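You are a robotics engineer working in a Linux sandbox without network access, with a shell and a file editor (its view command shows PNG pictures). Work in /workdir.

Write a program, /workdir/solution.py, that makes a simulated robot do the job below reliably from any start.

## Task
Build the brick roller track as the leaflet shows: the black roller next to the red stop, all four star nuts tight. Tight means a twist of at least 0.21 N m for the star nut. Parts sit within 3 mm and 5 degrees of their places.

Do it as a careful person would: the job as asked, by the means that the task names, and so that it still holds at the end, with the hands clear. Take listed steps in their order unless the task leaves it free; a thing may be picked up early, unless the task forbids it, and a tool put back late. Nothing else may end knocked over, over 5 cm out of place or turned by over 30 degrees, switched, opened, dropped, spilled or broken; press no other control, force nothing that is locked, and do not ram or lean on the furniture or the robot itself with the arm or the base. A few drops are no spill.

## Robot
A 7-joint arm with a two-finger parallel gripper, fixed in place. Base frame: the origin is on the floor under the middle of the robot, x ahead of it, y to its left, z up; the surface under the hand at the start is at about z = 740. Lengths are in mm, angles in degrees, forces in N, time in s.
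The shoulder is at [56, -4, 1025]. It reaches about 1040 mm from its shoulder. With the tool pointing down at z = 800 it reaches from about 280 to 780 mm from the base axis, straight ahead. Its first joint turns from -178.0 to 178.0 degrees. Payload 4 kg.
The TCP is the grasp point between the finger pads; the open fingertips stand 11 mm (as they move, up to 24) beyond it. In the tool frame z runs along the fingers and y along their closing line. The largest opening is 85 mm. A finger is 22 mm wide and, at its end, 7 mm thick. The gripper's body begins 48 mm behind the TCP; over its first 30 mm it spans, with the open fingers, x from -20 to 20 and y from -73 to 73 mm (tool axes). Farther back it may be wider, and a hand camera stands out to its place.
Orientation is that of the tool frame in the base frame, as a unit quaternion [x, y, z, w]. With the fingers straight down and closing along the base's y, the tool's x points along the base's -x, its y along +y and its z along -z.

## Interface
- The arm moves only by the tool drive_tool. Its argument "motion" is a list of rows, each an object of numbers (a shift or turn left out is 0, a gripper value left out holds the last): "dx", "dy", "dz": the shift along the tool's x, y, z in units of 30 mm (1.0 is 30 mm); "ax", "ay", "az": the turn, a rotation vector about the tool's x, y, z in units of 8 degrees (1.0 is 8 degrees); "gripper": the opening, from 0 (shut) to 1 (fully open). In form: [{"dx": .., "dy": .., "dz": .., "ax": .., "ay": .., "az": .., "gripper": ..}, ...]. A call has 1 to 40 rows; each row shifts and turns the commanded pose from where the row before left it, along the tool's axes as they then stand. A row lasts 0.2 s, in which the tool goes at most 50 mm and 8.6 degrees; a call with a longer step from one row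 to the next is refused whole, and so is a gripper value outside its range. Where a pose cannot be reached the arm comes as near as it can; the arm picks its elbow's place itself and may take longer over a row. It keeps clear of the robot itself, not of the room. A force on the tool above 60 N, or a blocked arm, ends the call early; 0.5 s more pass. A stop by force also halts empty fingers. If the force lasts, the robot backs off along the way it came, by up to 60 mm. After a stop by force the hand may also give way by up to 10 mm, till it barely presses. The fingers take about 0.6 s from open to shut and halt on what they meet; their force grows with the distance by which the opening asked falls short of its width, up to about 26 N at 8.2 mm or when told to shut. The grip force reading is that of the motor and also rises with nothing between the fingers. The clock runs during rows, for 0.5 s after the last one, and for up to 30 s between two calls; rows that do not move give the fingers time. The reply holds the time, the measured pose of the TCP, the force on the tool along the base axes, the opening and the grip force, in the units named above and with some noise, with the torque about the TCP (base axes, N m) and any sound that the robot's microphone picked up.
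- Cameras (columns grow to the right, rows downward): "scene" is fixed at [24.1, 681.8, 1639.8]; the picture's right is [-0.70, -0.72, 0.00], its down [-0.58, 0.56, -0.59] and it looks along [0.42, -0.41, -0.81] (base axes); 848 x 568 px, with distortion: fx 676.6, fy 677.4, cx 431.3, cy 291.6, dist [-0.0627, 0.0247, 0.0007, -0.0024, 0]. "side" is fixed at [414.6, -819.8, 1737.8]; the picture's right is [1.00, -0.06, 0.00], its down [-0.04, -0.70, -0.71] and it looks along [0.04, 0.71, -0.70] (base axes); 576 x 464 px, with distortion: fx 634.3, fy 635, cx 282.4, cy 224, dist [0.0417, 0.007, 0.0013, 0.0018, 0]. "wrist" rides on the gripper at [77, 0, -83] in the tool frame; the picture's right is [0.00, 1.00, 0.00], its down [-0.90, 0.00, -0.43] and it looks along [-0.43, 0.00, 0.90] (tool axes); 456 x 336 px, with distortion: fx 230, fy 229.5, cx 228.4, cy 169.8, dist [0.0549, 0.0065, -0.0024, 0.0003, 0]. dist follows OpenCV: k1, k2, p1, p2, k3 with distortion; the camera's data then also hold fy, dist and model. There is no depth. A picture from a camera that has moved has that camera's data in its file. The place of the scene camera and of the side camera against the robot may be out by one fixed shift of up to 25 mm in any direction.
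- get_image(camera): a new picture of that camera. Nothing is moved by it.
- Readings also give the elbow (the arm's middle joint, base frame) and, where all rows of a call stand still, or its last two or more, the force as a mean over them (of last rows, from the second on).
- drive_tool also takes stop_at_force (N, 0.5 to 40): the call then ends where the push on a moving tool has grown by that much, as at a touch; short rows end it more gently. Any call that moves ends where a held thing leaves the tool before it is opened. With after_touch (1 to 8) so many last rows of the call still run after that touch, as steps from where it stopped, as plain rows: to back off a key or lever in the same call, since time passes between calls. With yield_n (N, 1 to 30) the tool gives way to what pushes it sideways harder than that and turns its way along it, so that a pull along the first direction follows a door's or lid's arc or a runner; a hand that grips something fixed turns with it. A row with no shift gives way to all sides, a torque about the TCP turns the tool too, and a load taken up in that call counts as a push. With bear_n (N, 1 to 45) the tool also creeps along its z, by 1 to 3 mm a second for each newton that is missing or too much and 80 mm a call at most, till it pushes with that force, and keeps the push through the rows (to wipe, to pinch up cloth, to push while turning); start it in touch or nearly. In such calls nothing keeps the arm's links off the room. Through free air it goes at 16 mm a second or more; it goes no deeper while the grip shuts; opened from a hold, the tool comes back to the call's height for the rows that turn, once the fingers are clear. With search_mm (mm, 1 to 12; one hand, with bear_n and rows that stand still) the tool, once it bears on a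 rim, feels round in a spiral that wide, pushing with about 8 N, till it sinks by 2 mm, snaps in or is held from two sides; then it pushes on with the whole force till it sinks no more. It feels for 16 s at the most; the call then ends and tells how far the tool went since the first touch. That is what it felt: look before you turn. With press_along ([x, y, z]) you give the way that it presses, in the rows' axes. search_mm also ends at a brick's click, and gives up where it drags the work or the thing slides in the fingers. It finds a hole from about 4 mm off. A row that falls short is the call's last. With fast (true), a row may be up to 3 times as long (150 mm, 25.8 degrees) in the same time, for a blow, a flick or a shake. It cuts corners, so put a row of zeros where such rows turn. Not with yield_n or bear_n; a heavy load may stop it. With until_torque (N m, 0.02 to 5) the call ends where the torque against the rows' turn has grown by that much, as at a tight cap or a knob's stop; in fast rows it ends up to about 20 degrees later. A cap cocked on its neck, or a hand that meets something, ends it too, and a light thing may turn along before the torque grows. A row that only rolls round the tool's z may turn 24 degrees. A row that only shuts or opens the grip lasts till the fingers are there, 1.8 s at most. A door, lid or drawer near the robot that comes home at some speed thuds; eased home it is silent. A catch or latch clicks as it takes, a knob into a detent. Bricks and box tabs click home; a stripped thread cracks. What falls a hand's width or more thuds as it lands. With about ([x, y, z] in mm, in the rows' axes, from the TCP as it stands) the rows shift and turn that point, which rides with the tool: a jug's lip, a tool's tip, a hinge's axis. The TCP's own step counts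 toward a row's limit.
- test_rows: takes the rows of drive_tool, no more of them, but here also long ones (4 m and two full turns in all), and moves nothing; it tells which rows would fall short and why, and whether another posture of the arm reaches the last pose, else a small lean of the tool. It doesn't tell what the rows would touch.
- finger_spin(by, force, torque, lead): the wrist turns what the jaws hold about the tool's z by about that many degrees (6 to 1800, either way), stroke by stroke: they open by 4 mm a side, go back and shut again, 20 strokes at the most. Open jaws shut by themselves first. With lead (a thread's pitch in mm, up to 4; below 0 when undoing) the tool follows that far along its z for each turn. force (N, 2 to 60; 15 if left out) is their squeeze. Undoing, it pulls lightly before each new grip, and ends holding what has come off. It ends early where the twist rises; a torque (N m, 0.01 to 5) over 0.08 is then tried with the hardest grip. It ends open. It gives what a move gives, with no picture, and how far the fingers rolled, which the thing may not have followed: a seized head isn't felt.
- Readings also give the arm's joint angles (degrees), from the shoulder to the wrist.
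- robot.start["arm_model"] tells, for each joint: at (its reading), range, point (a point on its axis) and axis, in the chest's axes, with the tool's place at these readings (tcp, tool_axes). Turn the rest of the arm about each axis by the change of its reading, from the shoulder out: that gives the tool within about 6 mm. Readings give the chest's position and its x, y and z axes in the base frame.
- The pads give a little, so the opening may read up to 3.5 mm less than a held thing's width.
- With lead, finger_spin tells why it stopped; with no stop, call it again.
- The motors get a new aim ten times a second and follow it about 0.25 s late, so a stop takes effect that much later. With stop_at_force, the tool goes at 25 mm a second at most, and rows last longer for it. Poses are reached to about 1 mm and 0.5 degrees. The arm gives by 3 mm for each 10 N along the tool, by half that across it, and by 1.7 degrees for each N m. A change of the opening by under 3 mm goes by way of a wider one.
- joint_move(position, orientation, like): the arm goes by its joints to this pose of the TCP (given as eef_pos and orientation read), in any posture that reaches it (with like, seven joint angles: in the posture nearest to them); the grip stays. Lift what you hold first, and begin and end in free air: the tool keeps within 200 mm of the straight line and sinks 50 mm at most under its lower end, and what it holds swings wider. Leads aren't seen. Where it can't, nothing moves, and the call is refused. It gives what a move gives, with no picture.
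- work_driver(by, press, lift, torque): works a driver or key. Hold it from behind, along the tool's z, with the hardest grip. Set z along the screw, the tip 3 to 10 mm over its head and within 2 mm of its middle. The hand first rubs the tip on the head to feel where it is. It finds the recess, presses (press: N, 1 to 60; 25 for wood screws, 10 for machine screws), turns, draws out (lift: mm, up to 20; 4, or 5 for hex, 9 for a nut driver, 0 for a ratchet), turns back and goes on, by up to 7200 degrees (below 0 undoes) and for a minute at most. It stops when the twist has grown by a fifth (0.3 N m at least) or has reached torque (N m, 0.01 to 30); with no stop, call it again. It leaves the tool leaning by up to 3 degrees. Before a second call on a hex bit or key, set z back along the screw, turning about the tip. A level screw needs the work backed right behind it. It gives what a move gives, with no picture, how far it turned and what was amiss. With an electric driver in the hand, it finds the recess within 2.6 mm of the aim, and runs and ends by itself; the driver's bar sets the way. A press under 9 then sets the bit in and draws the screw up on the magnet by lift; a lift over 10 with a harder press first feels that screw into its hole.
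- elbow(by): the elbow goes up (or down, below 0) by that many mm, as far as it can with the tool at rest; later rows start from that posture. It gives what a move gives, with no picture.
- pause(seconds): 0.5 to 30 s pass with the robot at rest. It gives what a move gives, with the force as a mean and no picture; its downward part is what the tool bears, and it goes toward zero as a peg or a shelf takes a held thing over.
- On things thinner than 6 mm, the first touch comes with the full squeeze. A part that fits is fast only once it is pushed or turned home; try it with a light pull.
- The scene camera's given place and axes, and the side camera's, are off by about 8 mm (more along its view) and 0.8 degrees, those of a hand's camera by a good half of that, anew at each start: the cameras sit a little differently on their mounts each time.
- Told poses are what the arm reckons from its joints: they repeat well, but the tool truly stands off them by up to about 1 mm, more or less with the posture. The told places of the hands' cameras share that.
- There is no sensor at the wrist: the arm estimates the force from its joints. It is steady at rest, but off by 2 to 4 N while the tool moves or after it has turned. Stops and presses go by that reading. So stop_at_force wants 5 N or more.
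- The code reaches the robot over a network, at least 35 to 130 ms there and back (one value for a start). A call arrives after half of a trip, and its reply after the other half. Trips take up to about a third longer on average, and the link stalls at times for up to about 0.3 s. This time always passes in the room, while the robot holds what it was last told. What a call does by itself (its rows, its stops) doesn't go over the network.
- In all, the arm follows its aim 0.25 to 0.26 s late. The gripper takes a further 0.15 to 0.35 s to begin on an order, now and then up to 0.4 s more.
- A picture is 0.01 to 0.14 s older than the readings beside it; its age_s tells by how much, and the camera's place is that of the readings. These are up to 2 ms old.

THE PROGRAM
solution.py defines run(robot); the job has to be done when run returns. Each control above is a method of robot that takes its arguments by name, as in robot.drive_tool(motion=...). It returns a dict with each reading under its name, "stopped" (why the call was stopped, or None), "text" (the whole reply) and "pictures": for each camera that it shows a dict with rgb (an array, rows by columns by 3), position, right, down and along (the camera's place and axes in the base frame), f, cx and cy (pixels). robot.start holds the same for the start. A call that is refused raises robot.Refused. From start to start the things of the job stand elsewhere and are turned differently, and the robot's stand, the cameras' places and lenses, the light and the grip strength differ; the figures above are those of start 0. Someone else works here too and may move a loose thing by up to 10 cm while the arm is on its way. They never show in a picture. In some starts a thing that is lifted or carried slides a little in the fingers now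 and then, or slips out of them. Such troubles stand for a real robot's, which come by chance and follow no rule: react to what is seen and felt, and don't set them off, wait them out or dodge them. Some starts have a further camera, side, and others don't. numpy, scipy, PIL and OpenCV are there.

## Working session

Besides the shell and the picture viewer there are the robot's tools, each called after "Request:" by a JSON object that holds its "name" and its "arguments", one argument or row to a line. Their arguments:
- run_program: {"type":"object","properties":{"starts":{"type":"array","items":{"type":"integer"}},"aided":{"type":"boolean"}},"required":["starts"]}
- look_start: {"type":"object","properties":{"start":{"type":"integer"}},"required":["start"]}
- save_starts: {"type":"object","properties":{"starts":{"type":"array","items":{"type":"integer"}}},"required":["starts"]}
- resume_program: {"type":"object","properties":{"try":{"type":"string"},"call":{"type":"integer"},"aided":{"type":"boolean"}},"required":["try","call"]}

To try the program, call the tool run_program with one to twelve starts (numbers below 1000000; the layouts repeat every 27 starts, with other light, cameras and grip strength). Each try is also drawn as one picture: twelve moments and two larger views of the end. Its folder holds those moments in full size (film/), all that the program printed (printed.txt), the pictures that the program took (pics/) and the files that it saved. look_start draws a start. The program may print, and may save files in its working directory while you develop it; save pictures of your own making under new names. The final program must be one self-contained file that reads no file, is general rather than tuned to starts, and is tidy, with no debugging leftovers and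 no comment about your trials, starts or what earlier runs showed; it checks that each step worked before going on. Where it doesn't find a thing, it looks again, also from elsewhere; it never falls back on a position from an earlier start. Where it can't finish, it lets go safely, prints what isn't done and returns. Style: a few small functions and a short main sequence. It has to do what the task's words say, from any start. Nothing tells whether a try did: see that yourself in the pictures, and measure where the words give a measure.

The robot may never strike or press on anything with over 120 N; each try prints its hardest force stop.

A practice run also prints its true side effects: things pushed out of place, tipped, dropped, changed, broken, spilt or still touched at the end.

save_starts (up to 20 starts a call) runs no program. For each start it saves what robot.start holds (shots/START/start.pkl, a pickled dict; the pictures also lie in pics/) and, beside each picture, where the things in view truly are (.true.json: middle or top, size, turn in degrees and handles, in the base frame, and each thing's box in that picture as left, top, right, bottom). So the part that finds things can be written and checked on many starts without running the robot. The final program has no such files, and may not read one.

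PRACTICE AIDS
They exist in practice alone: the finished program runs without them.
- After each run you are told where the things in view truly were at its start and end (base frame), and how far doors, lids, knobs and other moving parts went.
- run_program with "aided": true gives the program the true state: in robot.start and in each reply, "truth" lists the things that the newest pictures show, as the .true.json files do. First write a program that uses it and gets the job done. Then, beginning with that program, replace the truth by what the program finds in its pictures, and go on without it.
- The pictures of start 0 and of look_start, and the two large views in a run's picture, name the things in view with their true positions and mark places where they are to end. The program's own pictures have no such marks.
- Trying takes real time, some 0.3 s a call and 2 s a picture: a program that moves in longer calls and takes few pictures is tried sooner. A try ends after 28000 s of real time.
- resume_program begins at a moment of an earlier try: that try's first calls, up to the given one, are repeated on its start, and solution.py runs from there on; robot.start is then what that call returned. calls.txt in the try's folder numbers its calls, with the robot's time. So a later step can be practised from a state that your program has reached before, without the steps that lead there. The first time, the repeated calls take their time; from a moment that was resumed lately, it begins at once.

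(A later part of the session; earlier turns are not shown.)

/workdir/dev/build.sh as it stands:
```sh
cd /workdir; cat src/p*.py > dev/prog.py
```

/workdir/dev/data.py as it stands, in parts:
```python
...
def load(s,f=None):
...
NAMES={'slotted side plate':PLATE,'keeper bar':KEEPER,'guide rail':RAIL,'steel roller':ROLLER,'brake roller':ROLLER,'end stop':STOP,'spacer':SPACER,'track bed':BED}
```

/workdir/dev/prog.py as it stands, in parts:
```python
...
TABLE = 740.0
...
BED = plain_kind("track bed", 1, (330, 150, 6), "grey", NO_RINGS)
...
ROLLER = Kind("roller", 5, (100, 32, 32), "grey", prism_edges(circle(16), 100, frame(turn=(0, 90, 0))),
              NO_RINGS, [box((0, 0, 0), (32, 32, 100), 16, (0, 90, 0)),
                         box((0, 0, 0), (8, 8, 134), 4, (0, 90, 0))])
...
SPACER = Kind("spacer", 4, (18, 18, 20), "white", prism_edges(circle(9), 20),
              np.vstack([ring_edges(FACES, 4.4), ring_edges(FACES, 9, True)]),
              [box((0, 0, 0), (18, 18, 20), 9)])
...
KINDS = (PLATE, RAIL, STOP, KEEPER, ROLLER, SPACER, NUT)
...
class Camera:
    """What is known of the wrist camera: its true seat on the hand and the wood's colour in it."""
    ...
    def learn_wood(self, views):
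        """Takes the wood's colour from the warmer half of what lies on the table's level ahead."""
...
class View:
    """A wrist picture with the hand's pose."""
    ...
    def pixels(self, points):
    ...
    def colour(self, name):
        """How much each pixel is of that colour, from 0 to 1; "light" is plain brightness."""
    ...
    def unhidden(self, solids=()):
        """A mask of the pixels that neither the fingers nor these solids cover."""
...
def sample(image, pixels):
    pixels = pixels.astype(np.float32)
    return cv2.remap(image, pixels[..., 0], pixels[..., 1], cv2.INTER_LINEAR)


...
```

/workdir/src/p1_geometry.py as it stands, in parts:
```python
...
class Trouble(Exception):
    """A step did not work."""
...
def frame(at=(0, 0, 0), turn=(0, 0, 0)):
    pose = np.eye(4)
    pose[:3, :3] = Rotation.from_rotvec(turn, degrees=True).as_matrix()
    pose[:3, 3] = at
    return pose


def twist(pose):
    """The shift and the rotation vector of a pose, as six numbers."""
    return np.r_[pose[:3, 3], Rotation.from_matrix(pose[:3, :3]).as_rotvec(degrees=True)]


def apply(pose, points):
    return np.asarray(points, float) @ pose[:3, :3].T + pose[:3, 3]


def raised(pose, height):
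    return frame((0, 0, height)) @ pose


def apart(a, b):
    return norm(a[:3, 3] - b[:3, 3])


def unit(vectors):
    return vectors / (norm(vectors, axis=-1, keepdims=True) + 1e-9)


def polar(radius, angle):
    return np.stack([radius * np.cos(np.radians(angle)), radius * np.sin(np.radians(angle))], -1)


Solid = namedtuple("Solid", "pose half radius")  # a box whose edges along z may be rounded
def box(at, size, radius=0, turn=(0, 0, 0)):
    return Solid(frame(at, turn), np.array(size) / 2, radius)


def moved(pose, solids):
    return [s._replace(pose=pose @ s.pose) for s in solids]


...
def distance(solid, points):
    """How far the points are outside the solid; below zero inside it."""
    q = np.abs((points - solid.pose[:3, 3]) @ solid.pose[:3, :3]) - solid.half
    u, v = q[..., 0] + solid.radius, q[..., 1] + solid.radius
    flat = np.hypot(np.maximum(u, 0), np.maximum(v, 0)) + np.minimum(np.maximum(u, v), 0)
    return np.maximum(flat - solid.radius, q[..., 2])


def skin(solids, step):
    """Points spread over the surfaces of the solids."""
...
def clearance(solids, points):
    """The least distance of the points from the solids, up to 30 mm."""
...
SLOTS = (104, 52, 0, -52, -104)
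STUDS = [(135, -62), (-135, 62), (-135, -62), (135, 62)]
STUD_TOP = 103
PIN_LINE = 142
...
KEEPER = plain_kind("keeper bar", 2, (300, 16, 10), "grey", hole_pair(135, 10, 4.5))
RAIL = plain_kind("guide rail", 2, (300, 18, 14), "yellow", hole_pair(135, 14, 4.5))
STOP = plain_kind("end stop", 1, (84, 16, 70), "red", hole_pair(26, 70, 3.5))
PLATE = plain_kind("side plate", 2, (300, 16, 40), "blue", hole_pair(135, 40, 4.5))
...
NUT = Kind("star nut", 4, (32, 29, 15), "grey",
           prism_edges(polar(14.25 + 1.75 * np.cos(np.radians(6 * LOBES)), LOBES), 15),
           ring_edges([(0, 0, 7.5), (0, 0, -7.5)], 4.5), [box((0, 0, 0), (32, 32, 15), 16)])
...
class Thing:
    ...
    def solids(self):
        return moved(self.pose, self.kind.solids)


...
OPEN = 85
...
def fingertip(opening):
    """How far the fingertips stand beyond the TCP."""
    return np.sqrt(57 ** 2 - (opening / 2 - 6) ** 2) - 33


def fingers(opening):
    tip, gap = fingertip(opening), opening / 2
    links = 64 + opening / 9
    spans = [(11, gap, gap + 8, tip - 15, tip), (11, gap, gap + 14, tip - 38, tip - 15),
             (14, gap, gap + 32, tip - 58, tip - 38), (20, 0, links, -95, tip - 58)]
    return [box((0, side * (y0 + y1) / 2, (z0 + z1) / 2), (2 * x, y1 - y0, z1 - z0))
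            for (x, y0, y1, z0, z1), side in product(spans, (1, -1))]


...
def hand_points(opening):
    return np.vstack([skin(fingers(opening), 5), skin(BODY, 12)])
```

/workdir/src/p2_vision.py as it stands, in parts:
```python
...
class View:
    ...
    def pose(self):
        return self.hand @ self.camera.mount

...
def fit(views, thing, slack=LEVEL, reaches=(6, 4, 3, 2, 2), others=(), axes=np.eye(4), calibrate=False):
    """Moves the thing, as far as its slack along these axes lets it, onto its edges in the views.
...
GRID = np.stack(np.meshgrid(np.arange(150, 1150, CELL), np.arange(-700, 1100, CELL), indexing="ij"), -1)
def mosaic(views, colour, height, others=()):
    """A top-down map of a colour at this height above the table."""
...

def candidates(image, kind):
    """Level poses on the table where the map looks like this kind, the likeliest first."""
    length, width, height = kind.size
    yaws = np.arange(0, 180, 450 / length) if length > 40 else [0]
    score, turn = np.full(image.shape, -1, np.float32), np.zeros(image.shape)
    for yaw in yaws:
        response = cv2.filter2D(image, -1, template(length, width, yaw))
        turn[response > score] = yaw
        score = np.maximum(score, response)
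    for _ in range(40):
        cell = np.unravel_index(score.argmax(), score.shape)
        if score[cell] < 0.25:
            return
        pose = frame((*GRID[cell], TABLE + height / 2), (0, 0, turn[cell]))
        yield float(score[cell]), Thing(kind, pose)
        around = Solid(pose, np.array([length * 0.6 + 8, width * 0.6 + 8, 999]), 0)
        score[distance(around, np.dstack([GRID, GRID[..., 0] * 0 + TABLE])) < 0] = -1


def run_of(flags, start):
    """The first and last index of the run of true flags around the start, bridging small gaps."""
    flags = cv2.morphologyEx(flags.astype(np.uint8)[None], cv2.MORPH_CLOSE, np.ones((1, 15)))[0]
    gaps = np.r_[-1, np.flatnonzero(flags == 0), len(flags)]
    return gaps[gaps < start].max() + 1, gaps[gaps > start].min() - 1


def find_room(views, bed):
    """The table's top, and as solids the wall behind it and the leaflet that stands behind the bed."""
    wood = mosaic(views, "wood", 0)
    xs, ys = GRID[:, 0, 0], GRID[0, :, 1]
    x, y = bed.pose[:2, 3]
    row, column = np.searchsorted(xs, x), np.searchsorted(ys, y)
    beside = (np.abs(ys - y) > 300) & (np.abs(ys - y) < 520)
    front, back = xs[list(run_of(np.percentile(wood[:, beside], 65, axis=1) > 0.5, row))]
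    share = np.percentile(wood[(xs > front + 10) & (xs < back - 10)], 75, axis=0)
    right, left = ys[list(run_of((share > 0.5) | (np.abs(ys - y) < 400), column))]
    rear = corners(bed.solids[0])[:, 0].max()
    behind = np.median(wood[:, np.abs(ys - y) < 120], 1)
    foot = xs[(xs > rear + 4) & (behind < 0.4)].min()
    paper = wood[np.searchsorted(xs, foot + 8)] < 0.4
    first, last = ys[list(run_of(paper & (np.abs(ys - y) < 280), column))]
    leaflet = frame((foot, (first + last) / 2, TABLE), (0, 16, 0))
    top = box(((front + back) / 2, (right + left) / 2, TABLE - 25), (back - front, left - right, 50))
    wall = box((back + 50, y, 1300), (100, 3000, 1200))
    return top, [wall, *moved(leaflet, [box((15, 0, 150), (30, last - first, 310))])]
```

```bash
cd /workdir/src; python - <<'E'
s=open('p2_vision.py').read()
s=s.replace("run_of(paper & (np.abs(ys - y) < 280), column)","run_of(paper & (np.abs(ys - y) < 400), column)")
s=s.replace('''def candidates(image, kind):
    """Level poses on the table where the map looks like this kind, the likeliest first."""
    length, width, height = kind.size
''','''def candidates(views, kind, allowed=True):
    """Poses on the table where the views show something like this kind, the likeliest first."""
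    length, width, height = kind.size
    image = mosaic(views, kind.colour, height - 2 if kind is SPACER else height / 2 + 3 * (kind is ROLLER))
''')
s=s.replace('''    for _ in range(40):
        cell''','''    score *= allowed
    for _ in range(40):
        cell''')
open('p2_vision.py','w').write(s)
E
sh ../dev/build.sh; cd ../dev; cat > t10.py <<'E'
from data import *
import time,sys,itertools
P=np.dstack([GRID,GRID[...,0]*0+TABLE])
for s in map(int,sys.argv[1:]):
    cam,V,tr=load(s); S=V['survey']; t0=time.time()
    sc,bed=next(candidates(S,BED))
    fit(S,bed,reaches=(8,6,4)); fit(S+V['calib'],bed,reaches=(8,6,4,3,2,2,2),calibrate=True)
    top,room=find_room(S,bed)
    allowed=(distance(top,P-(0,0,20))<-3)&(distance(room[1]._replace(half=room[1].half+(100,0,0),pose=room[1].pose@frame((100,0,0))),P+(0,0,5))>5)
    known=[bed]; out=[]
    for k in KINDS:
        o=[]
        for sc,t in itertools.islice(candidates(S,k,allowed),60):
            if clearance([x for q in known for x in q.solids],t.pose[None,:3,3])<6: continue
            if k is ROLLER: t.pose[2,3]+=3
            near=sorted(S,key=lambda v:apart(v.pose,t.pose))[:4]
            q=fit(near,t,reaches=(4,3,2,2))
            e=min([norm(t.pose[:2,3]-x['centre'][:2]) for x in tr if NAMES[x['name']] is k]+[99])
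            o.append('%d/%d%s'%(sc*100,q*100,'(%.1f)'%e if e<20 else ''))
            if len(o)<=k.count: known.append(t)
            else: break
        out.append(k.name.split()[-1][:3]+' '+' '.join(o[:k.count])+' ['+' '.join(o[k.count:])+']')
    print(s,' '.join(out))
E
(python t10.py 0 1 2 3 4 5 6 7 8 9 10 11 12 13 > o1.txt &  python t10.py 14 15 16 17 18 19 20 21 22 23 24 25 26 > o2.txt; wait); cat o1.txt o2.txt
```

```text
0 pla 77/78(0.6) 60/72(1.5) [28/26] rai 88/85(0.8) 75/89(0.7) [30/35] sto 66/88(1.0) [] bar 97/82(0.3) 92/91(0.9) [34/40] rol 91/82(1.0) 89/89(0.2) 88/85(1.4) 76/86(0.4) 74/90(0.4) [61/41] spa 76/70(1.6) 74/82(0.6) 73/82 61/70(0.3) [] nut 87/59 81/78 78/88 77/75 []
1 pla 83/80(0.3) 82/78(0.6) [30/19] rai 96/96(1.4) 93/92(1.0) [33/27] sto 72/96(0.6) [25/6] bar 97/86(1.4) 92/98(0.4) [42/46] rol 92/94(0.6) 92/94(0.7) 87/88(0.8) 79/91(1.2) 77/90(0.8) [52/0] spa 66/78(1.7) 66/82(0.3) 65/81 65/98(1.7) [] nut 86/67 79/68 77/70 48/22 []
2 pla 89/72(2.1) 81/82(1.5) [30/24] rai 95/92(1.6) 90/91(1.9) [33/37] sto 66/88(1.5) [] bar 98/92(1.8) 95/94(2.1) [39/29] rol 91/91(1.3) 91/89(1.1) 89/86(1.1) 77/84(1.8) 76/90(1.6) [57/39] spa 78/81(1.5) 72/83(1.7) 67/14 65/84(1.7) [63/86] nut 84/67 82/86 81/78 80/81 [46/0]
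3 pla 87/76(0.8) 71/74(1.1) [31/20] rai 80/94(0.6) 78/62(20.0) [32/35] sto 56/95(0.0) [] bar 97/78(1.0) 93/82(0.7) [36/23] rol 91/87(0.9) 90/87(0.5) 89/87(1.3) 76/82(0.4) 69/87(0.1) [48/29] spa 75/76(0.2) 70/84 66/76(1.0) 62/76(0.9) [46/20] nut 86/75 79/70 76/72 []
4 pla 79/76(0.8) 64/82(0.5) [29/19] rai 91/91(0.3) 62/89(1.7) [32/46] sto 44/91(0.2) [] bar 94/98(0.2) 93/94(0.6) [33/28] rol 90/92(0.4) 89/90(0.8) 89/86(0.7) 79/90(0.9) 79/89(0.2) [59/0] spa 73/27 71/20 70/83(0.3) 68/94(0.5) [66/85] nut 80/64 77/74 71/69 70/77 [50/76]
5 pla 86/75(0.3) 70/78(1.0) [28/24] rai 91/92(0.1) 88/88(1.1) [30/22] sto 66/86(0.2) [] bar 98/87(0.3) 91/89(0.3) [32/34] rol 89/95(0.3) 89/87(0.9) 86/89(0.5) 75/86(0.6) 75/90(0.4) [48/28] spa 68/85 67/90(0.5) 66/90(1.0) 60/83(1.9) [] nut 85/63 83/73 81/82 76/64 [50/0]
6 pla 73/77(0.1) 49/76(1.4) [27/36] rai 90/84(1.0) 81/95(1.4) [31/26] sto 55/82(0.7) [] bar 95/93(0.1) 93/84(0.6) [34/36] rol 89/92(0.9) 89/89(0.7) 87/87(0.9) 75/83(0.2) 70/92(0.5) [46/30] spa 68/94(0.9) 68/76(1.7) 68/13 67/87(1.4) [66/84] nut 84/73 82/69 76/68 67/72 [49/17]
7 pla 80/61(0.8) 77/78(1.0) [29/22] rai 86/84(2.5) 86/90(0.9) [31/24] sto 64/89(0.4) [25/12] bar 94/93(1.5) 89/79(0.7) [35/27] rol 91/88(1.2) 91/89(1.9) 90/90(1.0) 77/82(1.2) 74/87(0.7) [64/25] spa 78/77(0.7) 75/76(2.3) 70/80 66/75(1.4) [] nut 86/65 83/71 80/86 49/78 [47/0]
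8 pla 86/76(1.7) 74/80(1.7) [30/24] rai 93/98(1.5) 92/98(1.7) [33/32] sto 66/98(1.3) [27/32] bar 97/95(0.6) 92/100(1.4) [33/31] rol 92/88(1.8) 91/91(1.7) 89/83(1.4) 78/90(1.2) 74/91(1.6) [49/34] spa 68/91(2.1) 66/86(1.9) 65/81(0.9) 63/80 [34/21] nut 83/76 79/73 77/72 77/76 [59/0]
9 pla 87/77(0.9) 80/80(1.3) [28/28] rai 95/94(1.6) 91/98(0.7) [33/34] sto 67/93(1.0) [] bar 97/95(1.4) 90/96(1.7) [35/20] rol 88/84(0.7) 88/84(0.1) 84/82(1.2) 75/88(0.6) 75/87(0.5) [54/34] spa 69/82(1.8) 67/84 67/85(0.9) 65/77(0.5) [] nut 82/66 80/78 79/67 74/78 []
10 pla 81/83(1.2) 79/81(0.7) [28/25] rai 88/97(1.3) 73/68 [32/36] sto 54/97(0.4) [] bar 98/84(0.6) 92/80(1.5) [38/32] rol 92/89(0.7) 91/91(0.8) 88/88(0.7) 75/82(0.5) 72/89(0.7) [48/22] spa 71/91(0.7) 69/84 63/87(1.6) 61/80(0.4) [] nut 87/69 74/72 74/74 49/0 []
11 pla 69/81(1.3) 56/83(1.4) [] rai 86/95(1.3) 55/86(1.8) [30/32] sto 66/91(1.3) [] bar 98/83(0.4) 86/79(2.0) [34/36] rol 89/89(1.6) 89/87(1.7) 86/80(1.3) 75/87(1.5) 71/83(1.8) [56/37] spa 72/84(1.4) 68/68(1.0) 65/81 65/87(1.3) [] nut 85/71 75/75 74/75 []
12 pla 80/76(1.6) 80/79(1.3) [28/36] rai 91/97(1.8) 85/93(1.2) [33/33] sto 74/89(0.9) [] bar 97/89(1.0) 94/96(2.1) [36/41] rol 92/92(1.2) 92/87(0.8) 88/90(1.5) 76/76(1.7) 76/86(1.0) [48/25] spa 71/80(1.7) 70/83(1.3) 68/84(1.5) 66/86 [55/24] nut 84/63 82/73 74/77 74/72 []
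13 pla 84/80(1.1) 78/75(0.6) [30/30] rai 97/95(1.0) 95/94(0.5) [34/22] sto 76/91(1.0) [] bar 98/91(0.5) 92/96(0.2) [42/47] rol 87/90(0.5) 87/91(0.8) 82/93(1.3) 78/82(0.6) 72/83(0.4) [48/22] spa 71/86(1.1) 63/92 50/84(1.0) [] nut 86/74 81/79 79/81 75/70 [52/0]
14 pla 82/79(1.5) 74/84(1.2) [28/29] rai 88/95(0.6) 82/96(1.1) [32/35] sto 54/90(1.2) [27/19] bar 99/92(1.2) 92/84(0.6) [33/29] rol 92/85(1.3) 92/87(0.9) 86/77(1.4) 77/84(1.0) 75/91(0.9) [58/35] spa 68/83(1.5) 66/70(1.2) 57/80 54/18(9.0) [] nut 84/59 79/69 79/77 78/83 []
15 pla 78/77(0.6) 73/74(1.7) [28/29] rai 87/95(2.2) 87/97(1.5) [33/36] sto 57/95(1.2) [27/11] bar 93/82(1.5) 71/78 [30/27] rol 91/90(1.5) 90/89(1.3) 87/87(1.6) 77/80(1.4) 75/87(1.3) [62/0] spa 73/87(0.9) 67/90(0.6) 66/90 64/90(1.7) [37/0] nut 85/68 75/70 45/0 42/0 []
16 pla 87/81(0.9) 76/77(0.4) [29/31] rai 94/94(0.2) 93/87(0.6) [34/31] sto 62/92(0.6) [] bar 95/94(0.1) 94/88(0.5) [33/31] rol 91/85(0.4) 91/90(0.9) 89/84(0.7) 78/79(0.2) 76/91(0.4) [60/0] spa 68/85(1.7) 67/82 65/81(0.8) 54/91(0.6) [] nut 78/70 77/68 74/74 71/67 []
17 pla 81/81(0.7) 81/82(0.4) [28/23] rai 94/99(0.8) 89/89(0.2) [33/31] sto 66/96(0.6) [] bar 98/93(0.4) 94/91(0.5) [33/21] rol 92/92(0.8) 91/91(0.7) 91/92(1.2) 78/89(0.3) 75/91(0.4) [53/40] spa 70/85(0.7) 68/80(0.7) 65/81 64/84(0.6) [56/19] nut 86/64 84/68 79/82 77/66 []
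18 pla 78/75(1.0) 75/81(0.1) [27/25] rai 87/95(0.9) 87/76(0.1) [32/35] sto 57/97(1.2) [27/9] bar 96/76(0.3) 94/91(0.8) [33/31] rol 92/92(0.2) 91/92(0.0) 87/93(0.3) 77/77(0.3) 76/91(0.4) [55/26] spa 69/88 68/82(0.1) 67/11 64/87(1.1) [] nut 82/70 82/61 72/77 71/74 [46/0]
19 pla 84/75(1.0) 78/82(0.6) [29/20] rai 95/93(0.6) 89/91(1.5) [33/29] sto 74/87(0.7) [] bar 97/89(0.5) 97/95(0.4) [45/29] rol 92/91(0.5) 92/90(0.6) 88/90(0.6) 78/83(0.6) 75/87(0.8) [49/21] spa 71/81 70/81(0.5) 69/85(2.2) 61/77(1.8) [] nut 87/76 79/79 79/70 []
20 pla 79/71(1.7) 78/75(0.5) [28/28] rai 93/91(1.7) 86/86(0.4) [32/30] sto 60/84(0.8) [] bar 95/82(0.2) 87/86(1.1) [37/20] rol 89/84(0.7) 89/86(0.7) 85/85(1.2) 76/87(0.5) 72/83(1.0) [57/42] spa 75/75 74/84(1.5) 71/80(1.2) 70/19 [67/88(0.9)] nut 81/63 76/62 75/81 70/75 [50/73]
21 pla 87/72(0.9) 80/83(0.8) [30/26] rai 90/97(0.3) 88/93(0.6) [33/31] sto 58/92(0.7) [] bar 96/88(0.9) 94/86(0.7) [29/32] rol 90/79(0.5) 90/81(0.6) 89/76(3.0) 75/79(0.7) 73/85(0.3) [48/28] spa 78/81(1.3) 73/87 70/77(0.4) 67/79(0.7) [] nut 80/58 77/73 77/62 76/79 [55/0]
22 pla 78/67(0.5) 69/76(1.4) [28/22] rai 88/85(1.5) 84/90(0.5) [32/37] sto 62/86(0.3) [27/13] bar 98/89(0.7) 94/69(1.8) [34/32] rol 91/85(1.0) 90/84(1.3) 87/88(0.8) 76/82(0.6) 75/88(0.4) [48/25] spa 73/87(1.6) 72/79(1.0) 72/18 68/81 [64/81(1.6)] nut 83/54 83/69 77/71 75/86 [51/53]
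23 pla 84/65(1.1) 79/78(0.3) [28/21] rai 95/97(1.3) 91/91(0.4) [33/35] sto 68/91(0.3) [] bar 93/83(0.6) 90/95(0.6) [33/37] rol 92/91(0.5) 91/91(0.5) 90/89(0.9) 78/89(0.1) 76/90(0.9) [49/25] spa 68/83(0.3) 68/83(0.3) 66/81(0.6) 66/89 [49/0] nut 87/66 87/73 81/77 80/82 [55/0]
24 pla 88/79(0.4) 79/81(0.3) [29/30] rai 90/95(0.9) 89/96(0.2) [33/32] sto 72/99(0.5) [27/30] bar 96/97(0.6) 85/95(1.1) [33/29] rol 92/83(1.5) 92/88(0.3) 90/84(0.3) 79/85(0.5) 75/92(0.4) [49/31] spa 66/85 65/86(1.0) 65/90(0.7) 63/82(1.1) [36/0] nut 84/74 83/78 79/88 74/64 [59/0]
25 pla 83/83(0.5) 70/85(0.8) [25/29] rai 89/98(0.3) 75/96(0.9) [31/18] sto 63/89(0.8) [] bar 97/92(0.5) 94/95(0.5) [32/33] rol 91/89(0.6) 89/83(0.5) 89/87(1.1) 76/90(0.8) 74/77(0.9) [48/30] spa 66/85(0.6) 65/82 61/78(0.2) 53/83(0.9) [] nut 79/67 79/60 73/59 72/78 []
26 pla 70/80(1.0) 56/77(0.3) [] rai 91/86(1.8) 79/93(1.1) [31/20] sto 66/91(0.5) [] bar 98/68(1.0) 96/91(0.8) [35/24] rol 91/91(0.4) 89/91(0.5) 88/89(0.6) 77/74(1.1) 73/84(0.8) [48/30] spa 71/81 70/86(0.9) 68/80(0.2) [] nut 77/64 73/69 70/80 66/76 [54/14]
```

```bash
cd /workdir/src; python - <<'E'
s=open('p1_geometry.py').read()
s=s.replace('''    spans = [(11, gap, gap + 8, tip - 15, tip), (11, gap, gap + 14, tip - 38, tip - 15),
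             (14, gap, gap + 32, tip - 58, tip - 38), (20, 0, links, -95, tip - 58)]''','''    spans = [(11, gap, gap + 8, tip - 15, tip), (11, gap, gap + 14, tip - 38, tip - 15),
             (14, gap, gap + 32, tip - 58, tip - 38), (20, gap, (gap + 36 + links) / 2, -50, tip - 58),
             (20, 0, links, -95, -50)]''')
s=s.replace("links = 64 + opening / 9","links = 62 + opening / 7")
open('p1_geometry.py','w').write(s)
E
cat > p3_arm.py <<'E'

# ------------------------------------------------------------------ the arm

SHOULDER = np.array([60.0, 0, 1025])
UPPER_ARM, FOREARM, HAND_LENGTH = 421, 314, 309.5
UP = np.array([0, 0, 1.0])


def hand_at(at, yaw, tilt=0):
    """Fingers down; at yaw 0 the camera is on the -x side, and a positive tilt raises it."""
    return frame(at, (0, 0, yaw)) @ frame(turn=(0, 180 + tilt, 0))


def bearing(point):
    return np.degrees(np.arctan2(point[1] - SHOULDER[1], point[0] - SHOULDER[0]))


def wrist_of(hand):
    return hand[:3, 3] - HAND_LENGTH * hand[:3, 2]


def heading(hand):
    """The yaw of the closing line, counted so that turning to it never crosses the wrist's stop."""
    outward = bearing(wrist_of(hand))
    return outward + (np.degrees(np.arctan2(-hand[0, 1], hand[1, 1])) - outward) % 360 - 360


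def in_reach(hand, margin=0):
    """Whether the arm gets there with its elbow up and its wrist joints in range."""
    line = wrist_of(hand) - SHOULDER
    span = norm(line)
    if not 290 + margin < span < 729 - margin or norm(line[:2]) < 150:
        return False
    line /= span
    along = (span ** 2 + UPPER_ARM ** 2 - FOREARM ** 2) / (2 * span)
    forearm = unit((span - along) * line - np.sqrt(UPPER_ARM ** 2 - along ** 2) * unit(UP - line[2] * line))
    bend = np.degrees(np.arccos(forearm @ hand[:3, 2]))
    roll = heading(hand) + 180 - bearing(wrist_of(hand))
    return bend < 114 - margin and abs(roll) < 165 - 2 * margin


def path(start, goal, step=45, long_way=False):
    """Poses a row apart along the straight line; long_way turns the way the wrist's stop allows."""
    spin = heading(goal) - heading(start) if long_way else 0
    rest = twist(inv(frame(turn=(0, 0, spin)) @ start) @ goal)[3:]
    count = int(max(apart(start, goal) / step, (abs(spin) + norm(rest)) / 8)) + 1
    poses = []
    for k in np.arange(1, count + 1) / count:
        poses.append(frame(turn=(0, 0, spin * k)) @ start @ frame(turn=rest * k))
        poses[-1][:3, 3] = start[:3, 3] * (1 - k) + goal[:3, 3] * k
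    return poses


class Arm:
    """Moves by absolute poses, each reckoned from where the tool was last measured."""

    def __init__(self, robot):
        self.robot, self.reading = robot, robot.start
        self.camera = Camera(robot.start)

    @property
    def pose(self):
        return frame(self.reading["eef_pos"], Rotation.from_quat(self.reading["orientation"]).as_rotvec(degrees=True))

    @property
    def width(self):
        return self.reading["width"]

    def follow(self, poses, opening=None, rest=0, **options):
        """Drives through the poses; false if the arm was stopped on the way."""
        steps = [twist(inv(a) @ b) / (30, 30, 30, 8, 8, 8) for a, b in zip([self.pose, *poses], poses)]
        rows = [dict(zip(("dx", "dy", "dz", "ax", "ay", "az"), step.tolist())) for step in steps]
        rows += [{"dx": 0.0} for _ in range(rest)]
        if opening is not None:
            rows[0]["gripper"] = opening / OPEN
        for first in range(0, len(rows), 40):
            self.reading = self.robot.drive_tool(motion=rows[first:first + 40], **options)
            if self.reading["stopped"]:
                return False
        return True

    def go(self, goal, step=45, **options):
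        return self.follow(path(self.pose, goal, step), **options)

    def settle(self, goal):
        """Goes to a pose nearby and takes out what the joints' friction leaves over."""
        for _ in range(4):
            error = twist(inv(goal) @ self.pose)
            if norm(error[:3]) < 0.45 and norm(error[3:]) < 0.25:
                return
            self.go(goal, rest=2)

    def grip(self, opening):
        self.follow([], opening, rest=1)

    def look(self):
        return View(self.camera, self.robot.get_image(camera="wrist")["pictures"]["wrist"], min(self.width, OPEN))

    def raise_elbow(self, goal):
        """Goes to the goal by the joints, into the posture with the elbow up."""
        outward = bearing(wrist_of(goal))
        self.reading = self.robot.joint_move(
            position=goal[:3, 3].tolist(), orientation=Rotation.from_matrix(goal[:3, :3]).as_quat().tolist(),
            like=[float(a) for a in (outward, 15, 0, 90, 0, 70, heading(goal) + 180 - outward)])

E
cat > p4_plan.py <<'E'

# ------------------------------------------------------------------ the bench and ways across it

class Bench:
    """All that is known to stand on the table."""

    def __init__(self, bed, top, room):
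        self.bed, self.top, self.room = bed, top, room
        self.loose = []
        self.seated = []  # parts in their places, with poses in the bed's frame

    def built(self):
        return [solid for part in self.seated for solid in moved(self.bed.pose, part.solids)]

    def parts(self, without=None):
        return [solid for thing in self.loose if thing is not without for solid in thing.solids] + self.built()

    def obstacles(self, without=None):
        return [self.top, *self.room, *self.bed.solids, *self.parts(without)]


def hand_clearance(hand, opening, solids):
    return clearance(solids, apply(hand, hand_points(round(opening))))


def drawn_in(hand):
    """The pose moved level toward the robot, to where the hand can turn freely."""
    out = (wrist_of(hand) - SHOULDER) * (1, 1, 0)
    return frame(-unit(out) * max(0, norm(out) - 380)) @ hand


def route(start, goal, solids, points):
    """The lowest way up, across and down on which these points of hand and load stay clear."""
    room = min(12, *(clearance(solids, apply(pose, points)) - 1 for pose in (start, goal)))
    for lift, inward in product((0, 25, 50, 80, 120, 170, 230), (False, True)):
        level = max(start[2, 3], goal[2, 3]) + lift
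        first, last = (raised(pose, level - pose[2, 3]) for pose in (start, goal))
        stops = [first, drawn_in(first), drawn_in(last), last] if inward else [first, last]
        if inward:
            middle = path(stops[1], stops[2], long_way=True)
            middle = middle[len(middle) // 2]
            out = (wrist_of(middle) - SHOULDER) * (1, 1, 0)
            stops.insert(2, frame(unit(out) * 380 - out) @ middle)
        across = [pose for a, b in zip(stops, stops[1:]) for pose in path(a, b, long_way=True)]
        poses = path(start, first) + across + path(last, goal)
        if all(in_reach(pose) for pose in across) and all(
                clearance(solids, apply(pose, points)) > room
                for a, b in zip([first, *across], across) for pose in path(a, b, 20)):
            return [b for a, b in zip([start, *poses], poses) if not np.allclose(a, b)] or [goal]
    return None


def travel(arm, bench, goal, opening=None, load=None):
    """Takes the hand, and the thing in it, to the goal by a clear way."""
    points = hand_points(round(min(OPEN, max(arm.width, opening or 0))))
    if load:
        points = np.vstack([points, apply(inv(arm.pose), skin(load.solids, 8))])
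    poses = route(arm.pose, goal, bench.obstacles(load), points)
    if poses is None:
        raise Trouble("no clear way for the hand")
    if not arm.follow(poses, opening, rest=2):
        raise Trouble(arm.reading["stopped"])


# ------------------------------------------------------------------ choosing a grasp

Grasp = namedtuple("Grasp", "cost hand width swing")  # the hand's pose in the part's frame
QUARTER_TURNS = Rotation.create_group("O").as_matrix()
PLAY = 12  # how much wider than a part the fingers open


def turned(rotation):
    pose = np.eye(4)
    pose[:3, :3] = rotation
    return pose


def grip_frames(thing, up):
    """Frames in the part with z toward "up" and y along a possible closing line, with its size in them."""
    kind = thing.kind
    if kind in (SPACER, NUT) and abs(up[2]) > 0.7:
        flip = frame(turn=(0 if up[2] > 0 else 180, 0, 0))
        return [(flip @ frame(turn=(0, 0, yaw)), kind.size) for yaw in range(0, 360, 60 if kind is NUT else 20)]
    best = max(rotation[:, 2] @ up for rotation in QUARTER_TURNS)
    frames = [(turned(r), np.abs(r.T @ kind.size)) for r in QUARTER_TURNS if r[:, 2] @ up > best - 1e-6]
    return [(pose, size) for pose, size in frames if size[1] < OPEN - PLAY]


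def grasps(thing, ups, tilts, swings=(0,)):
    """Grasps with the pads low on the part's sides; a swing is a turn that closing gives the part."""
    liked = 35 if thing.kind.size[0] == 300 else 10  # tilted, the camera sees a bar's hole
    found = []
    for up in ups:
        for (pose, (length, width, height)), tilt, swing in product(grip_frames(thing, up), tilts, swings):
            sin, cos = np.sin(np.radians(tilt)), np.cos(np.radians(tilt))
            for shift, depth in product((0, 8, -8, 16, -16, 24), (min(height - 2, 24), min(height - 2, 24) - 4)):
                if abs(shift) <= length / 2 and depth > 6:
                    centre = (-shift, 0, height / 2 - depth + 10 * cos + 11 * abs(sin))
                    hand = pose @ hand_at(centre, 0, tilt) @ frame((0, 0, 10 - fingertip(width)))
                    cost = abs(tilt - liked) + abs(shift) * (0.5 if length > 40 else 8) + 3 * abs(swing) - 3 * depth
                    found.append(Grasp(cost, hand, width, swing))
    return sorted(found, key=lambda grasp: grasp.cost)


def hand_for(thing, grasp):
    """The hand's pose and opening for taking the thing where it lies."""
    swung = frame(turn=(0, 0, grasp.swing)) @ thing.pose
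    swung[:3, 3] = thing.pose[:3, 3]
    return swung @ grasp.hand, grasp.width + PLAY + abs(grasp.swing)


def hand_fits(hand, opening, solids, lift, room):
    """Whether the hand can come straight down to this pose from that height."""
    return (hand[2, 2] < -0.4 and in_reach(hand, 4) and in_reach(raised(hand, lift), 2)
            and all(hand_clearance(raised(hand, h), opening, solids) > room for h in (0, 12, lift / 2, lift)))


def plan(bench, thing, options, goals, lift):
    """The best of these grasps with which the thing can be taken and put at one of the goals."""
    others = bench.obstacles(thing)
    for room in (1.5, 0.2):
        for grasp in options:
            hand, opening = hand_for(thing, grasp)
            if not in_reach(hand, 4):
                continue
            goal = next((g for g in goals if hand_fits(g @ grasp.hand, grasp.width + 8, others, lift, room)), None)
            if goal is not None and hand_fits(hand, opening, others + thing.solids * (not grasp.swing), LOOK, room):
                return grasp, goal
    return None


def alike(kind, pose):
    """The poses in which a part of this kind sits just as in the given one."""
    spins = range(0, 360, 20 if kind is SPACER else 15 if kind is NUT else 180)
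    rolls = (0, 10, -10, 20, -20, 30, -30) if kind is ROLLER else (0,) if kind is PLATE else (0, 180)
    return [pose @ frame(turn=(0, 0, spin)) @ frame(turn=(roll, 0, 0)) for roll in rolls for spin in spins]

E
cat > p5_work.py <<'E'

# ------------------------------------------------------------------ looking round

LOOK = 70  # height of the close look over a grasp
SURVEY = [hand_at((*(SHOULDER[:2] + polar(radius, angle)), 1080), angle - 180, tilt)
          for radius, tilt, angles in ((420, 10, (-25, 3, 31, 59)), (600, 38, (62, 44, 20, -2, -24)))
          for angle in angles]


def survey(arm):
    """Pictures of the whole table from above all that stands on it."""
    views = []
    arm.go(raised(arm.pose, max(0, 1080 - arm.pose[2, 3])), opening=OPEN)
    for pose in SURVEY:
        arm.follow(path(arm.pose, pose, long_way=True), rest=2)
        views.append(arm.look())
    return views


def nearest(views, thing, count=4):
    return sorted(views, key=lambda view: apart(view.pose, thing.pose))[:count]


def open_table(bench):
    """Which cells of the map are on the table and not behind the leaflet."""
    points = np.dstack([GRID, np.full(GRID.shape[:2], TABLE)])
    leaflet = bench.room[1]
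    behind = Solid(leaflet.pose @ frame((200, 0, 0)), leaflet.half + (200, 0, 100), 0)
    return (distance(bench.top, points - 20 * UP) < 0) & (distance(behind, points) > 0)


def spot(views, bench, kind, known):
    """The best-fitting part of this kind in the views that is none of the known solids."""
    for score, thing in candidates(views, kind, open_table(bench)):
        if score < 0.4:
            return
        if clearance(known, thing.pose[None, :3, 3]) < 3:
            continue
        if kind is ROLLER:
            thing.pose = raised(thing.pose, 3)
        if kind is NUT:
            tries = [Thing(NUT, thing.pose @ frame(turn=(0, 0, yaw))) for yaw in (0, 20, 40)]
            thing = max(tries, key=lambda t: fit(nearest(views, t), t, reaches=(3, 2)))
        if fit(nearest(views, thing), thing, reaches=(4, 3, 2, 2)) > 0.5:
            known += thing.solids
            yield thing


def brightness(views, thing):
    points = apply(thing.pose, [[(x, y, 14) for x in range(-40, 41, 10)] for y in (-6, 0, 6)])
    seen = np.concatenate([sample(v.colour("light"), v.pixels(points))[sample(v.unhidden(), v.pixels(points)) > 0.9]
                           for v in views])
    return np.mean(seen)


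def take_stock(views, bench):
    """Finds the parts that are not yet in their places."""
    known = bench.bed.solids + bench.built()
    bench.loose = []
    for kind in KINDS:
        wanted = kind.count - sum(part.kind is kind for part in bench.seated)
        bench.loose += [thing for _, thing in zip(range(wanted), spot(views, bench, kind, known))]
    rollers = [thing for thing in bench.loose if thing.kind is ROLLER]
    if rollers and not any(part.black for part in bench.seated):
        min(rollers, key=lambda roller: brightness(views, roller)).black = True


def explore(arm):
    """Finds the bed, corrects the camera's seat on it, and finds the room and the parts."""
    arm.go(raised(arm.pose, max(0, 1100 - arm.pose[2, 3])), opening=OPEN)
    arm.raise_elbow(hand_at((450, 0, 1080), -180, 10))
    views = survey(arm)
    arm.camera.learn_wood(views)
    _, bed = next(candidates(views, BED))
    if bed.pose[1, 0] > 0:
        bed.pose = bed.pose @ frame(turn=(0, 0, 180))
    fit(views, bed, reaches=(8, 6, 4))
    bench = Bench(bed, *find_room(views, bed))
    close = []
    for at, yaw, tilt in (((-30, -50, 200), -180, 30), ((30, -40, 200), 0, 30), ((60, -70, 170), 0, 40),
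                          ((0, -110, 220), -90, 25), ((0, -80, 210), -90, 5)):
        travel(arm, bench, bed.pose @ hand_at(at, yaw, tilt))
        close.append(arm.look())
    if fit(views + close, bed, reaches=(8, 6, 4, 3, 2, 2, 2), calibrate=True) < 0.7:
        raise Trouble("the track bed was not found")
    bench.top, bench.room = find_room(views, bed)
    take_stock(views + close, bench)
    rollers = [thing.pose[:3, 3] for thing in bench.loose if thing.kind is ROLLER]
    x, y, _ = np.mean(rollers, 0)
    bench.room += [box((x + side, y, TABLE + 10), (8, 260, 20)) for side in (60, -60)]
    return bench


# ------------------------------------------------------------------ taking and placing

def look_closely(arm, bench, thing, reaches):
    """Corrects where the thing lies from one picture; trouble if it is not about there."""
    before = thing.pose
    agreement = fit([arm.look()], thing, reaches=reaches, others=bench.parts(thing))
    if agreement < 0.45 or apart(before, thing.pose) > 12:
        thing.pose = before
        raise Trouble(f"the {thing.kind.name} is not where it was seen")


def pick(arm, bench, thing, grasp):
    """Takes the thing and returns its pose in the hand."""
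    hand, opening = hand_for(thing, grasp)
    travel(arm, bench, raised(hand, LOOK), opening)
    look_closely(arm, bench, thing, (10, 6, 4, 3, 2))
    arm.go(raised(hand_for(thing, grasp)[0], 30), rest=2)
    look_closely(arm, bench, thing, (6, 4, 3, 2))
    hand = hand_for(thing, grasp)[0]
    arm.settle(raised(hand, 30))
    if not arm.go(hand, 15, stop_at_force=12):
        raise Trouble(f"the fingers met something over the {thing.kind.name}")
    arm.settle(hand)
    look_closely(arm, bench, thing, (4, 3, 2))
    arm.grip(0)
    if abs(arm.width - grasp.width + 1) > 3:
        raise Trouble(f"the {thing.kind.name} is not between the fingers")
    hold = inv(grasp.hand)
    if not grasp.swing:
        hold[[0, 2], 3] = (inv(arm.pose) @ thing.pose)[[0, 2], 3]
    return hold


IN_HAND = (1, 0.3, 1, 0.2, 1, 0.3)


def see_hold(view, thing, hold):
    """The thing's pose in the hand as the picture shows it."""
    thing.pose = view.hand @ hold
    agreement = fit([view], thing, IN_HAND, (8, 5, 3, 2), axes=view.hand)
    return inv(view.hand) @ thing.pose


def line_up(arm, bench, thing, hold, seat, lift):
    """Brings the held thing over its seat, by pictures that show both it and the bed."""
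    for _ in range(5):
        view = arm.look()
        hold = see_hold(view, thing, hold)
        fit([view], bench.bed, (1.5, 1.5, 0, 0, 0, 0.5), (5, 3, 2), bench.parts())
        goal = raised(bench.bed.pose @ seat, lift)
        ends = np.array([(1, 0, 0), (-1, 0, 0)]) * (thing.kind.size[0] / 2 - 9)
        if norm((apply(goal, ends) - apply(thing.pose, ends)) * (1, 1, 0.4), axis=1).max() < 0.5:
            break
        arm.go(goal @ inv(hold) @ inv(view.hand) @ arm.pose, rest=2)
    return hold


def entry_height(kind, seat):
    """How far over its seat a part is just clear of the studs, pins or slots that take it."""
    if kind is STOP:
        return 22
    if kind is ROLLER:
        return 14
    return STUD_TOP - 3 - seat[2, 3] + kind.size[2] / 2


def insert(arm, bench, thing, hold, seat):
    """Lowers the held thing onto its seat and returns its pose in the hand."""
    entry = entry_height(thing.kind, seat)
    for _ in range(5):
        hold = line_up(arm, bench, thing, hold, seat, entry + 5)
        above = arm.pose
        arm.go(raised(above, -entry - 6.5), 15, stop_at_force=15)
        hold = see_hold(arm.look(), thing, hold)
        if abs(twist(inv(bench.bed.pose @ seat) @ thing.pose)[2]) < 2:
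            return hold
        arm.go(above, 15, rest=2)
    raise Trouble(f"the {thing.kind.name} does not go onto its seat")


def draw_bed_forward(arm, bench, thing):
    """Slides the bed by the plate on it away from the leaflet, as far as the rack and the parts allow."""
    around = bench.room[2:] + bench.parts(thing)
    points = skin(bench.bed.solids[:1] + thing.solids, 5)
    shift = 0
    while shift < 30 and clearance(around, points - (shift + 1, 0, 0)) > 4:
        shift += 1
    arm.go(frame((-shift, 0, 0)) @ arm.pose, 4, rest=2)
    arm.settle(arm.pose)
    bench.bed.pose = frame((-shift, 0, 0)) @ bench.bed.pose
    fit([arm.look()], bench.bed, reaches=(10, 6, 4, 2), others=bench.parts())


def let_go(arm, width, lift):
    arm.grip(width + 8)
    arm.go(raised(arm.pose, lift))


def mount(arm, bench, kind, seat, black=False):
    things = [t for t in bench.loose if t.kind is kind and t.black == black]
    thing = min(things, key=lambda t: norm(t.pose[:3, 3] - SHOULDER))
    lift = entry_height(kind, seat) + 10
    found = plan(bench, thing, grasps(thing, [thing.pose[2, :3]], range(0, 61, 5)), alike(kind, bench.bed.pose @ seat), lift)
    if not found:
        raise Trouble("no grasp")
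    grasp, goal = found
    seat = inv(bench.bed.pose) @ goal
    hold = pick(arm, bench, thing, grasp)
    arm.go(raised(arm.pose, 40), 15, rest=2)
    hold = see_hold(arm.look(), thing, hold)
    travel(arm, bench, raised(goal, lift) @ inv(hold), load=thing)
    hold = insert(arm, bench, thing, hold, seat)
    if not bench.seated:
        draw_bed_forward(arm, bench, thing)
    let_go(arm, grasp.width, lift)
    bench.loose.remove(thing)
    bench.seated.append(Thing(kind, seat, black))


def steps():
    """The leaflet's steps: each part's kind and its seat in the bed's frame."""
    sides = (-62, 62)
    yield from ((PLATE, frame((0, y, 23))) for y in sides)
    yield STOP, frame((PIN_LINE, 0, 38), (0, 0, 90))
    yield from ((ROLLER, frame((x, 0, 33), (0, 0, 90))) for x in SLOTS)
    yield from ((KEEPER, frame((0, y, 48))) for y in sides)
    yield from ((SPACER, frame((x, y, 63))) for x, y in STUDS)
    yield from ((RAIL, frame((0, y, 80))) for y in sides)


def run(robot):
    arm = Arm(robot)
    bench = explore(arm)
    for kind, seat in steps():
        mount(arm, bench, kind, seat, kind is ROLLER and seat[0, 3] == SLOTS[0])
E
sh ../dev/build.sh; cd /workdir; cat > dev/harness.py <<'E'
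import sys,pickle,traceback,time,functools
import numpy as np, cv2
import prog
from prog import *
np.set_printoptions(precision=2,suppress=True,linewidth=250)
LOG=open('log.txt','w'); REC=[]; S={}
def log(*a): print(*a,file=LOG,flush=True)
def things(r):
    t=r.get('truth'); return (t['things'] if isinstance(t,dict) else t) if t else []
def yaw(p): return np.degrees(np.arctan2(p[1,0],p[0,0]))
class Spy:
    def __init__(s,robot): s.r=robot; s.start=robot.start; s.Refused=robot.Refused; s.n=0; s.last=robot.start; s.npic=0
    def __getattr__(s,name):
        f=getattr(s.r,name)
        def g(**kw):
            s.n+=1
            try: r=f(**kw)
            except s.Refused as e: log('  #%d %s REFUSED %s'%(s.n,name,e)); raise
            if name=='get_image':
                s.npic+=1; S['truth']=things(r)
                REC.append(dict(n=s.n,pic=r['pictures'][kw['camera']],width=s.last['width'],truth=S['truth'],step=S.get('step')))
            elif 'eef_pos' in r:
                s.last=r
                log('  #%d %s t%.0f %s F%s T%s w%.1f j%s %s %s'%(s.n,len(kw.get('motion',[])) or name,r['time'],r['eef_pos'],r['wrist_force'],r['ft_torque'],r['width'],np.round(r['joint angles']).astype(int).tolist(),{k:v for k,v in kw.items() if k not in('motion','position','orientation','like')} or '',(r['stopped'] or '')[:160]))
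            return r
        return g
def wrap(name,before=None,after=None):
    if not hasattr(prog,name): return
    f=getattr(prog,name)
    @functools.wraps(f)
    def g(*a,**k):
        t=time.process_time(); ctx=before(*a,**k) if before else None
        try: r=f(*a,**k)
        except Trouble as e:
            log('TROUBLE in',name,e); raise
        if after: after(r,ctx,time.process_time()-t,*a,**k)
        return r
    setattr(prog,name,g)
def fit_after(r,p0,dt,views,thing,*a,**k):
    if len(views)>1 and not k.get('calibrate'): return
    ax=k.get('axes',np.eye(4)).copy(); ax[:3,3]=p0[:3,3]
    d=twist(inv(ax)@thing.pose@inv(p0)@ax)
    log('    fit',thing.kind.name,'hand' if 'axes' in k else '','q%.2f'%r,'d',d,'at',thing.pose[:3,3],'%.2f'%yaw(thing.pose))
    if REC: REC[-1].setdefault('fits',[]).append((thing.kind.name,thing.pose.copy(),p0,r))
wrap('fit',lambda views,thing,*a,**k:thing.pose.copy(),fit_after)
def plan_after(r,c,dt,bench,thing,*a,**k):
    if r:
        h=thing.pose@r[0].hand; g=r[1]@r[0].hand
        log('  plan %.1fs'%dt,thing.kind.name,thing.pose[:3,3],'cost %.0f tilt %.0f/%.0f swing %d head %.0f/%.0f'%(r[0].cost,np.degrees(np.arcsin(h[2,0])),np.degrees(np.arcsin(g[2,0])),r[0].swing,heading(h),heading(g)),'hold',inv(r[0].hand)[:3,3])
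    else: log('  plan %.1fs NONE'%dt,thing.kind.name,thing.pose[:3,3])
wrap('plan',None,plan_after)
def mount_before(arm,bench,kind,seat,*a,**k):
    S['step']=(kind.name,seat[:2,3].tolist()); S['bench']=bench; S['arm']=arm
    S.setdefault('states',{})[S['spy'].n]=pickle.dumps((arm.camera,bench.bed.pose,bench.top,bench.room,[(t.kind.name,t.pose,t.black) for t in bench.loose],[(t.kind.name,t.pose,t.black) for t in bench.seated]))
    log('STEP',S['spy'].n,kind.name,seat[:3,3])
wrap('mount',mount_before)
def stock_after(r,c,dt,views,bench,*a,**k):
    log('STOCK %.1fs'%dt,[(t.kind.name[-4:],*t.pose[:3,3].round().astype(int).tolist(),round(yaw(t.pose)))+(('B',) if t.black else ()) for t in bench.loose])
wrap('take_stock',None,stock_after)
for n in('pick','insert','travel','line_up','look_closely'): wrap(n)
KN={k.name:k for k in KINDS+(BED,)}
def restore(arm,run,n):
    st=pickle.load(open(f'/workdir/runs/{run}/rec.pkl','rb'))['states'][n]
    arm.camera,bp,top,room,loose,seated=pickle.loads(st)
    b=Bench(Thing(BED,bp),top,room); b.loose=[Thing(KN[n],p,k) for n,p,k in loose]; b.seated=[Thing(KN[n],p,k) for n,p,k in seated]
    return b
def main(robot,f=None):
    spy=S['spy']=Spy(robot); t=time.process_time()
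    try: (f or prog.run)(spy)
    except Exception:
        log(traceback.format_exc()); print(S.get('step'),traceback.format_exc()[-500:])
    finally:
        pickle.dump(dict(rec=REC,states=S.get('states'),camera=S['arm'].camera if 'arm' in S else None),open('rec.pkl','wb'))
        print('cpu %.0f'%(time.process_time()-t))
E
cat > solution.py <<'E'
import sys; sys.path.insert(0,'/workdir/dev')
import harness
def run(robot): harness.main(robot)
E
```

```text
(no output)
```

Request:
{"name": "run_program", "arguments": {
  "starts": [0]
}}

```text
start 0: the program ran to its end; ended at 28 s after 21 calls; force stops 0; side effects: none; picture: runs/012_start0/film.png
truly, at the start (base frame, mm): track bed middle [578.0, 250.0, 791.0], turned -90.0 degrees; slotted side plate middle [518.0, 489.0, 760.0], turned -1.0 degrees; keeper bar middle [545.0, 537.0, 745.0], turned -2.0 degrees; guide rail middle [519.0, 590.0, 747.0], turned 0.0 degrees; slotted side plate middle [494.0, 35.0, 760.0], turned -2.0 degrees; keeper bar middle [491.0, -34.0, 745.0], turned -3.0 degrees; guide rail middle [541.0, -90.0, 747.0], turned -3.0 degrees; steel roller middle [405.0, 251.0, 759.0], turned -90.0 degrees; steel roller middle [405.0, 199.0, 759.0], turned -90.0 degrees; steel roller middle [405.0, 147.0, 759.0], turned -90.0 degrees; steel roller middle [405.0, 354.0, 759.0], turned -90.0 degrees; brake roller middle [405.0, 303.0, 759.0], turned -90.0 degrees; end stop middle [438.0, 91.0, 775.0], turned -101.0 degrees; spacer middle [719.0, 633.0, 750.0], turned -98.0 degrees; spacer middle [334.0, 89.0, 750.0], turned 170.0 degrees; spacer middle [435.0, 660.0, 750.0], turned 53.0 degrees
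truly, at the end (base frame, mm): track bed middle [578.0, 250.0, 791.0], turned -90.0 degrees; slotted side plate middle [518.0, 489.0, 760.0], turned -1.0 degrees; keeper bar middle [545.0, 537.0, 745.0], turned -2.0 degrees; guide rail middle [519.0, 590.0, 747.0], turned 0.0 degrees; slotted side plate middle [494.0, 35.0, 760.0], turned -2.0 degrees; keeper bar middle [491.0, -34.0, 745.0], turned -3.0 degrees; guide rail middle [541.0, -90.0, 747.0], turned -3.0 degrees; steel roller middle [405.0, 251.0, 759.0], turned -90.0 degrees; steel roller middle [405.0, 199.0, 759.0], turned -90.0 degrees; steel roller middle [405.0, 147.0, 759.0], turned -90.0 degrees; steel roller middle [405.0, 354.0, 759.0], turned -90.0 degrees; brake roller middle [405.0, 303.0, 759.0], turned -90.0 degrees; end stop middle [438.0, 91.0, 775.0], turned -101.0 degrees; spacer middle [719.0, 633.0, 750.0], turned -98.0 degrees; spacer middle [334.0, 89.0, 750.0], turned 170.0 degrees; spacer middle [435.0, 660.0, 750.0], turned 53.0 degrees
None 
         ~~~~~~~~~~~~~~~^^^^^
  File "/workdir/dev/prog.py", line 945, in run
    bench = explore(arm)
  File "/workdir/dev/prog.py", line 801, in explore
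    travel(arm, bench, bed.pose @ hand_at(at, yaw, tilt))
    ~~~~~~^^^^^^^^^^^^^^^^^^^^^^^^^^^^^^^^^^^^^^^^^^^^^^^
  File "/workdir/dev/harness.py", line 33, in g
    try: r=f(*a,**k)
           ~^^^^^^^^
  File "/workdir/dev/prog.py", line 642, in travel
    raise Trouble("no clear way for the hand")
prog.Trouble: no clear way for the hand

cpu 2
```

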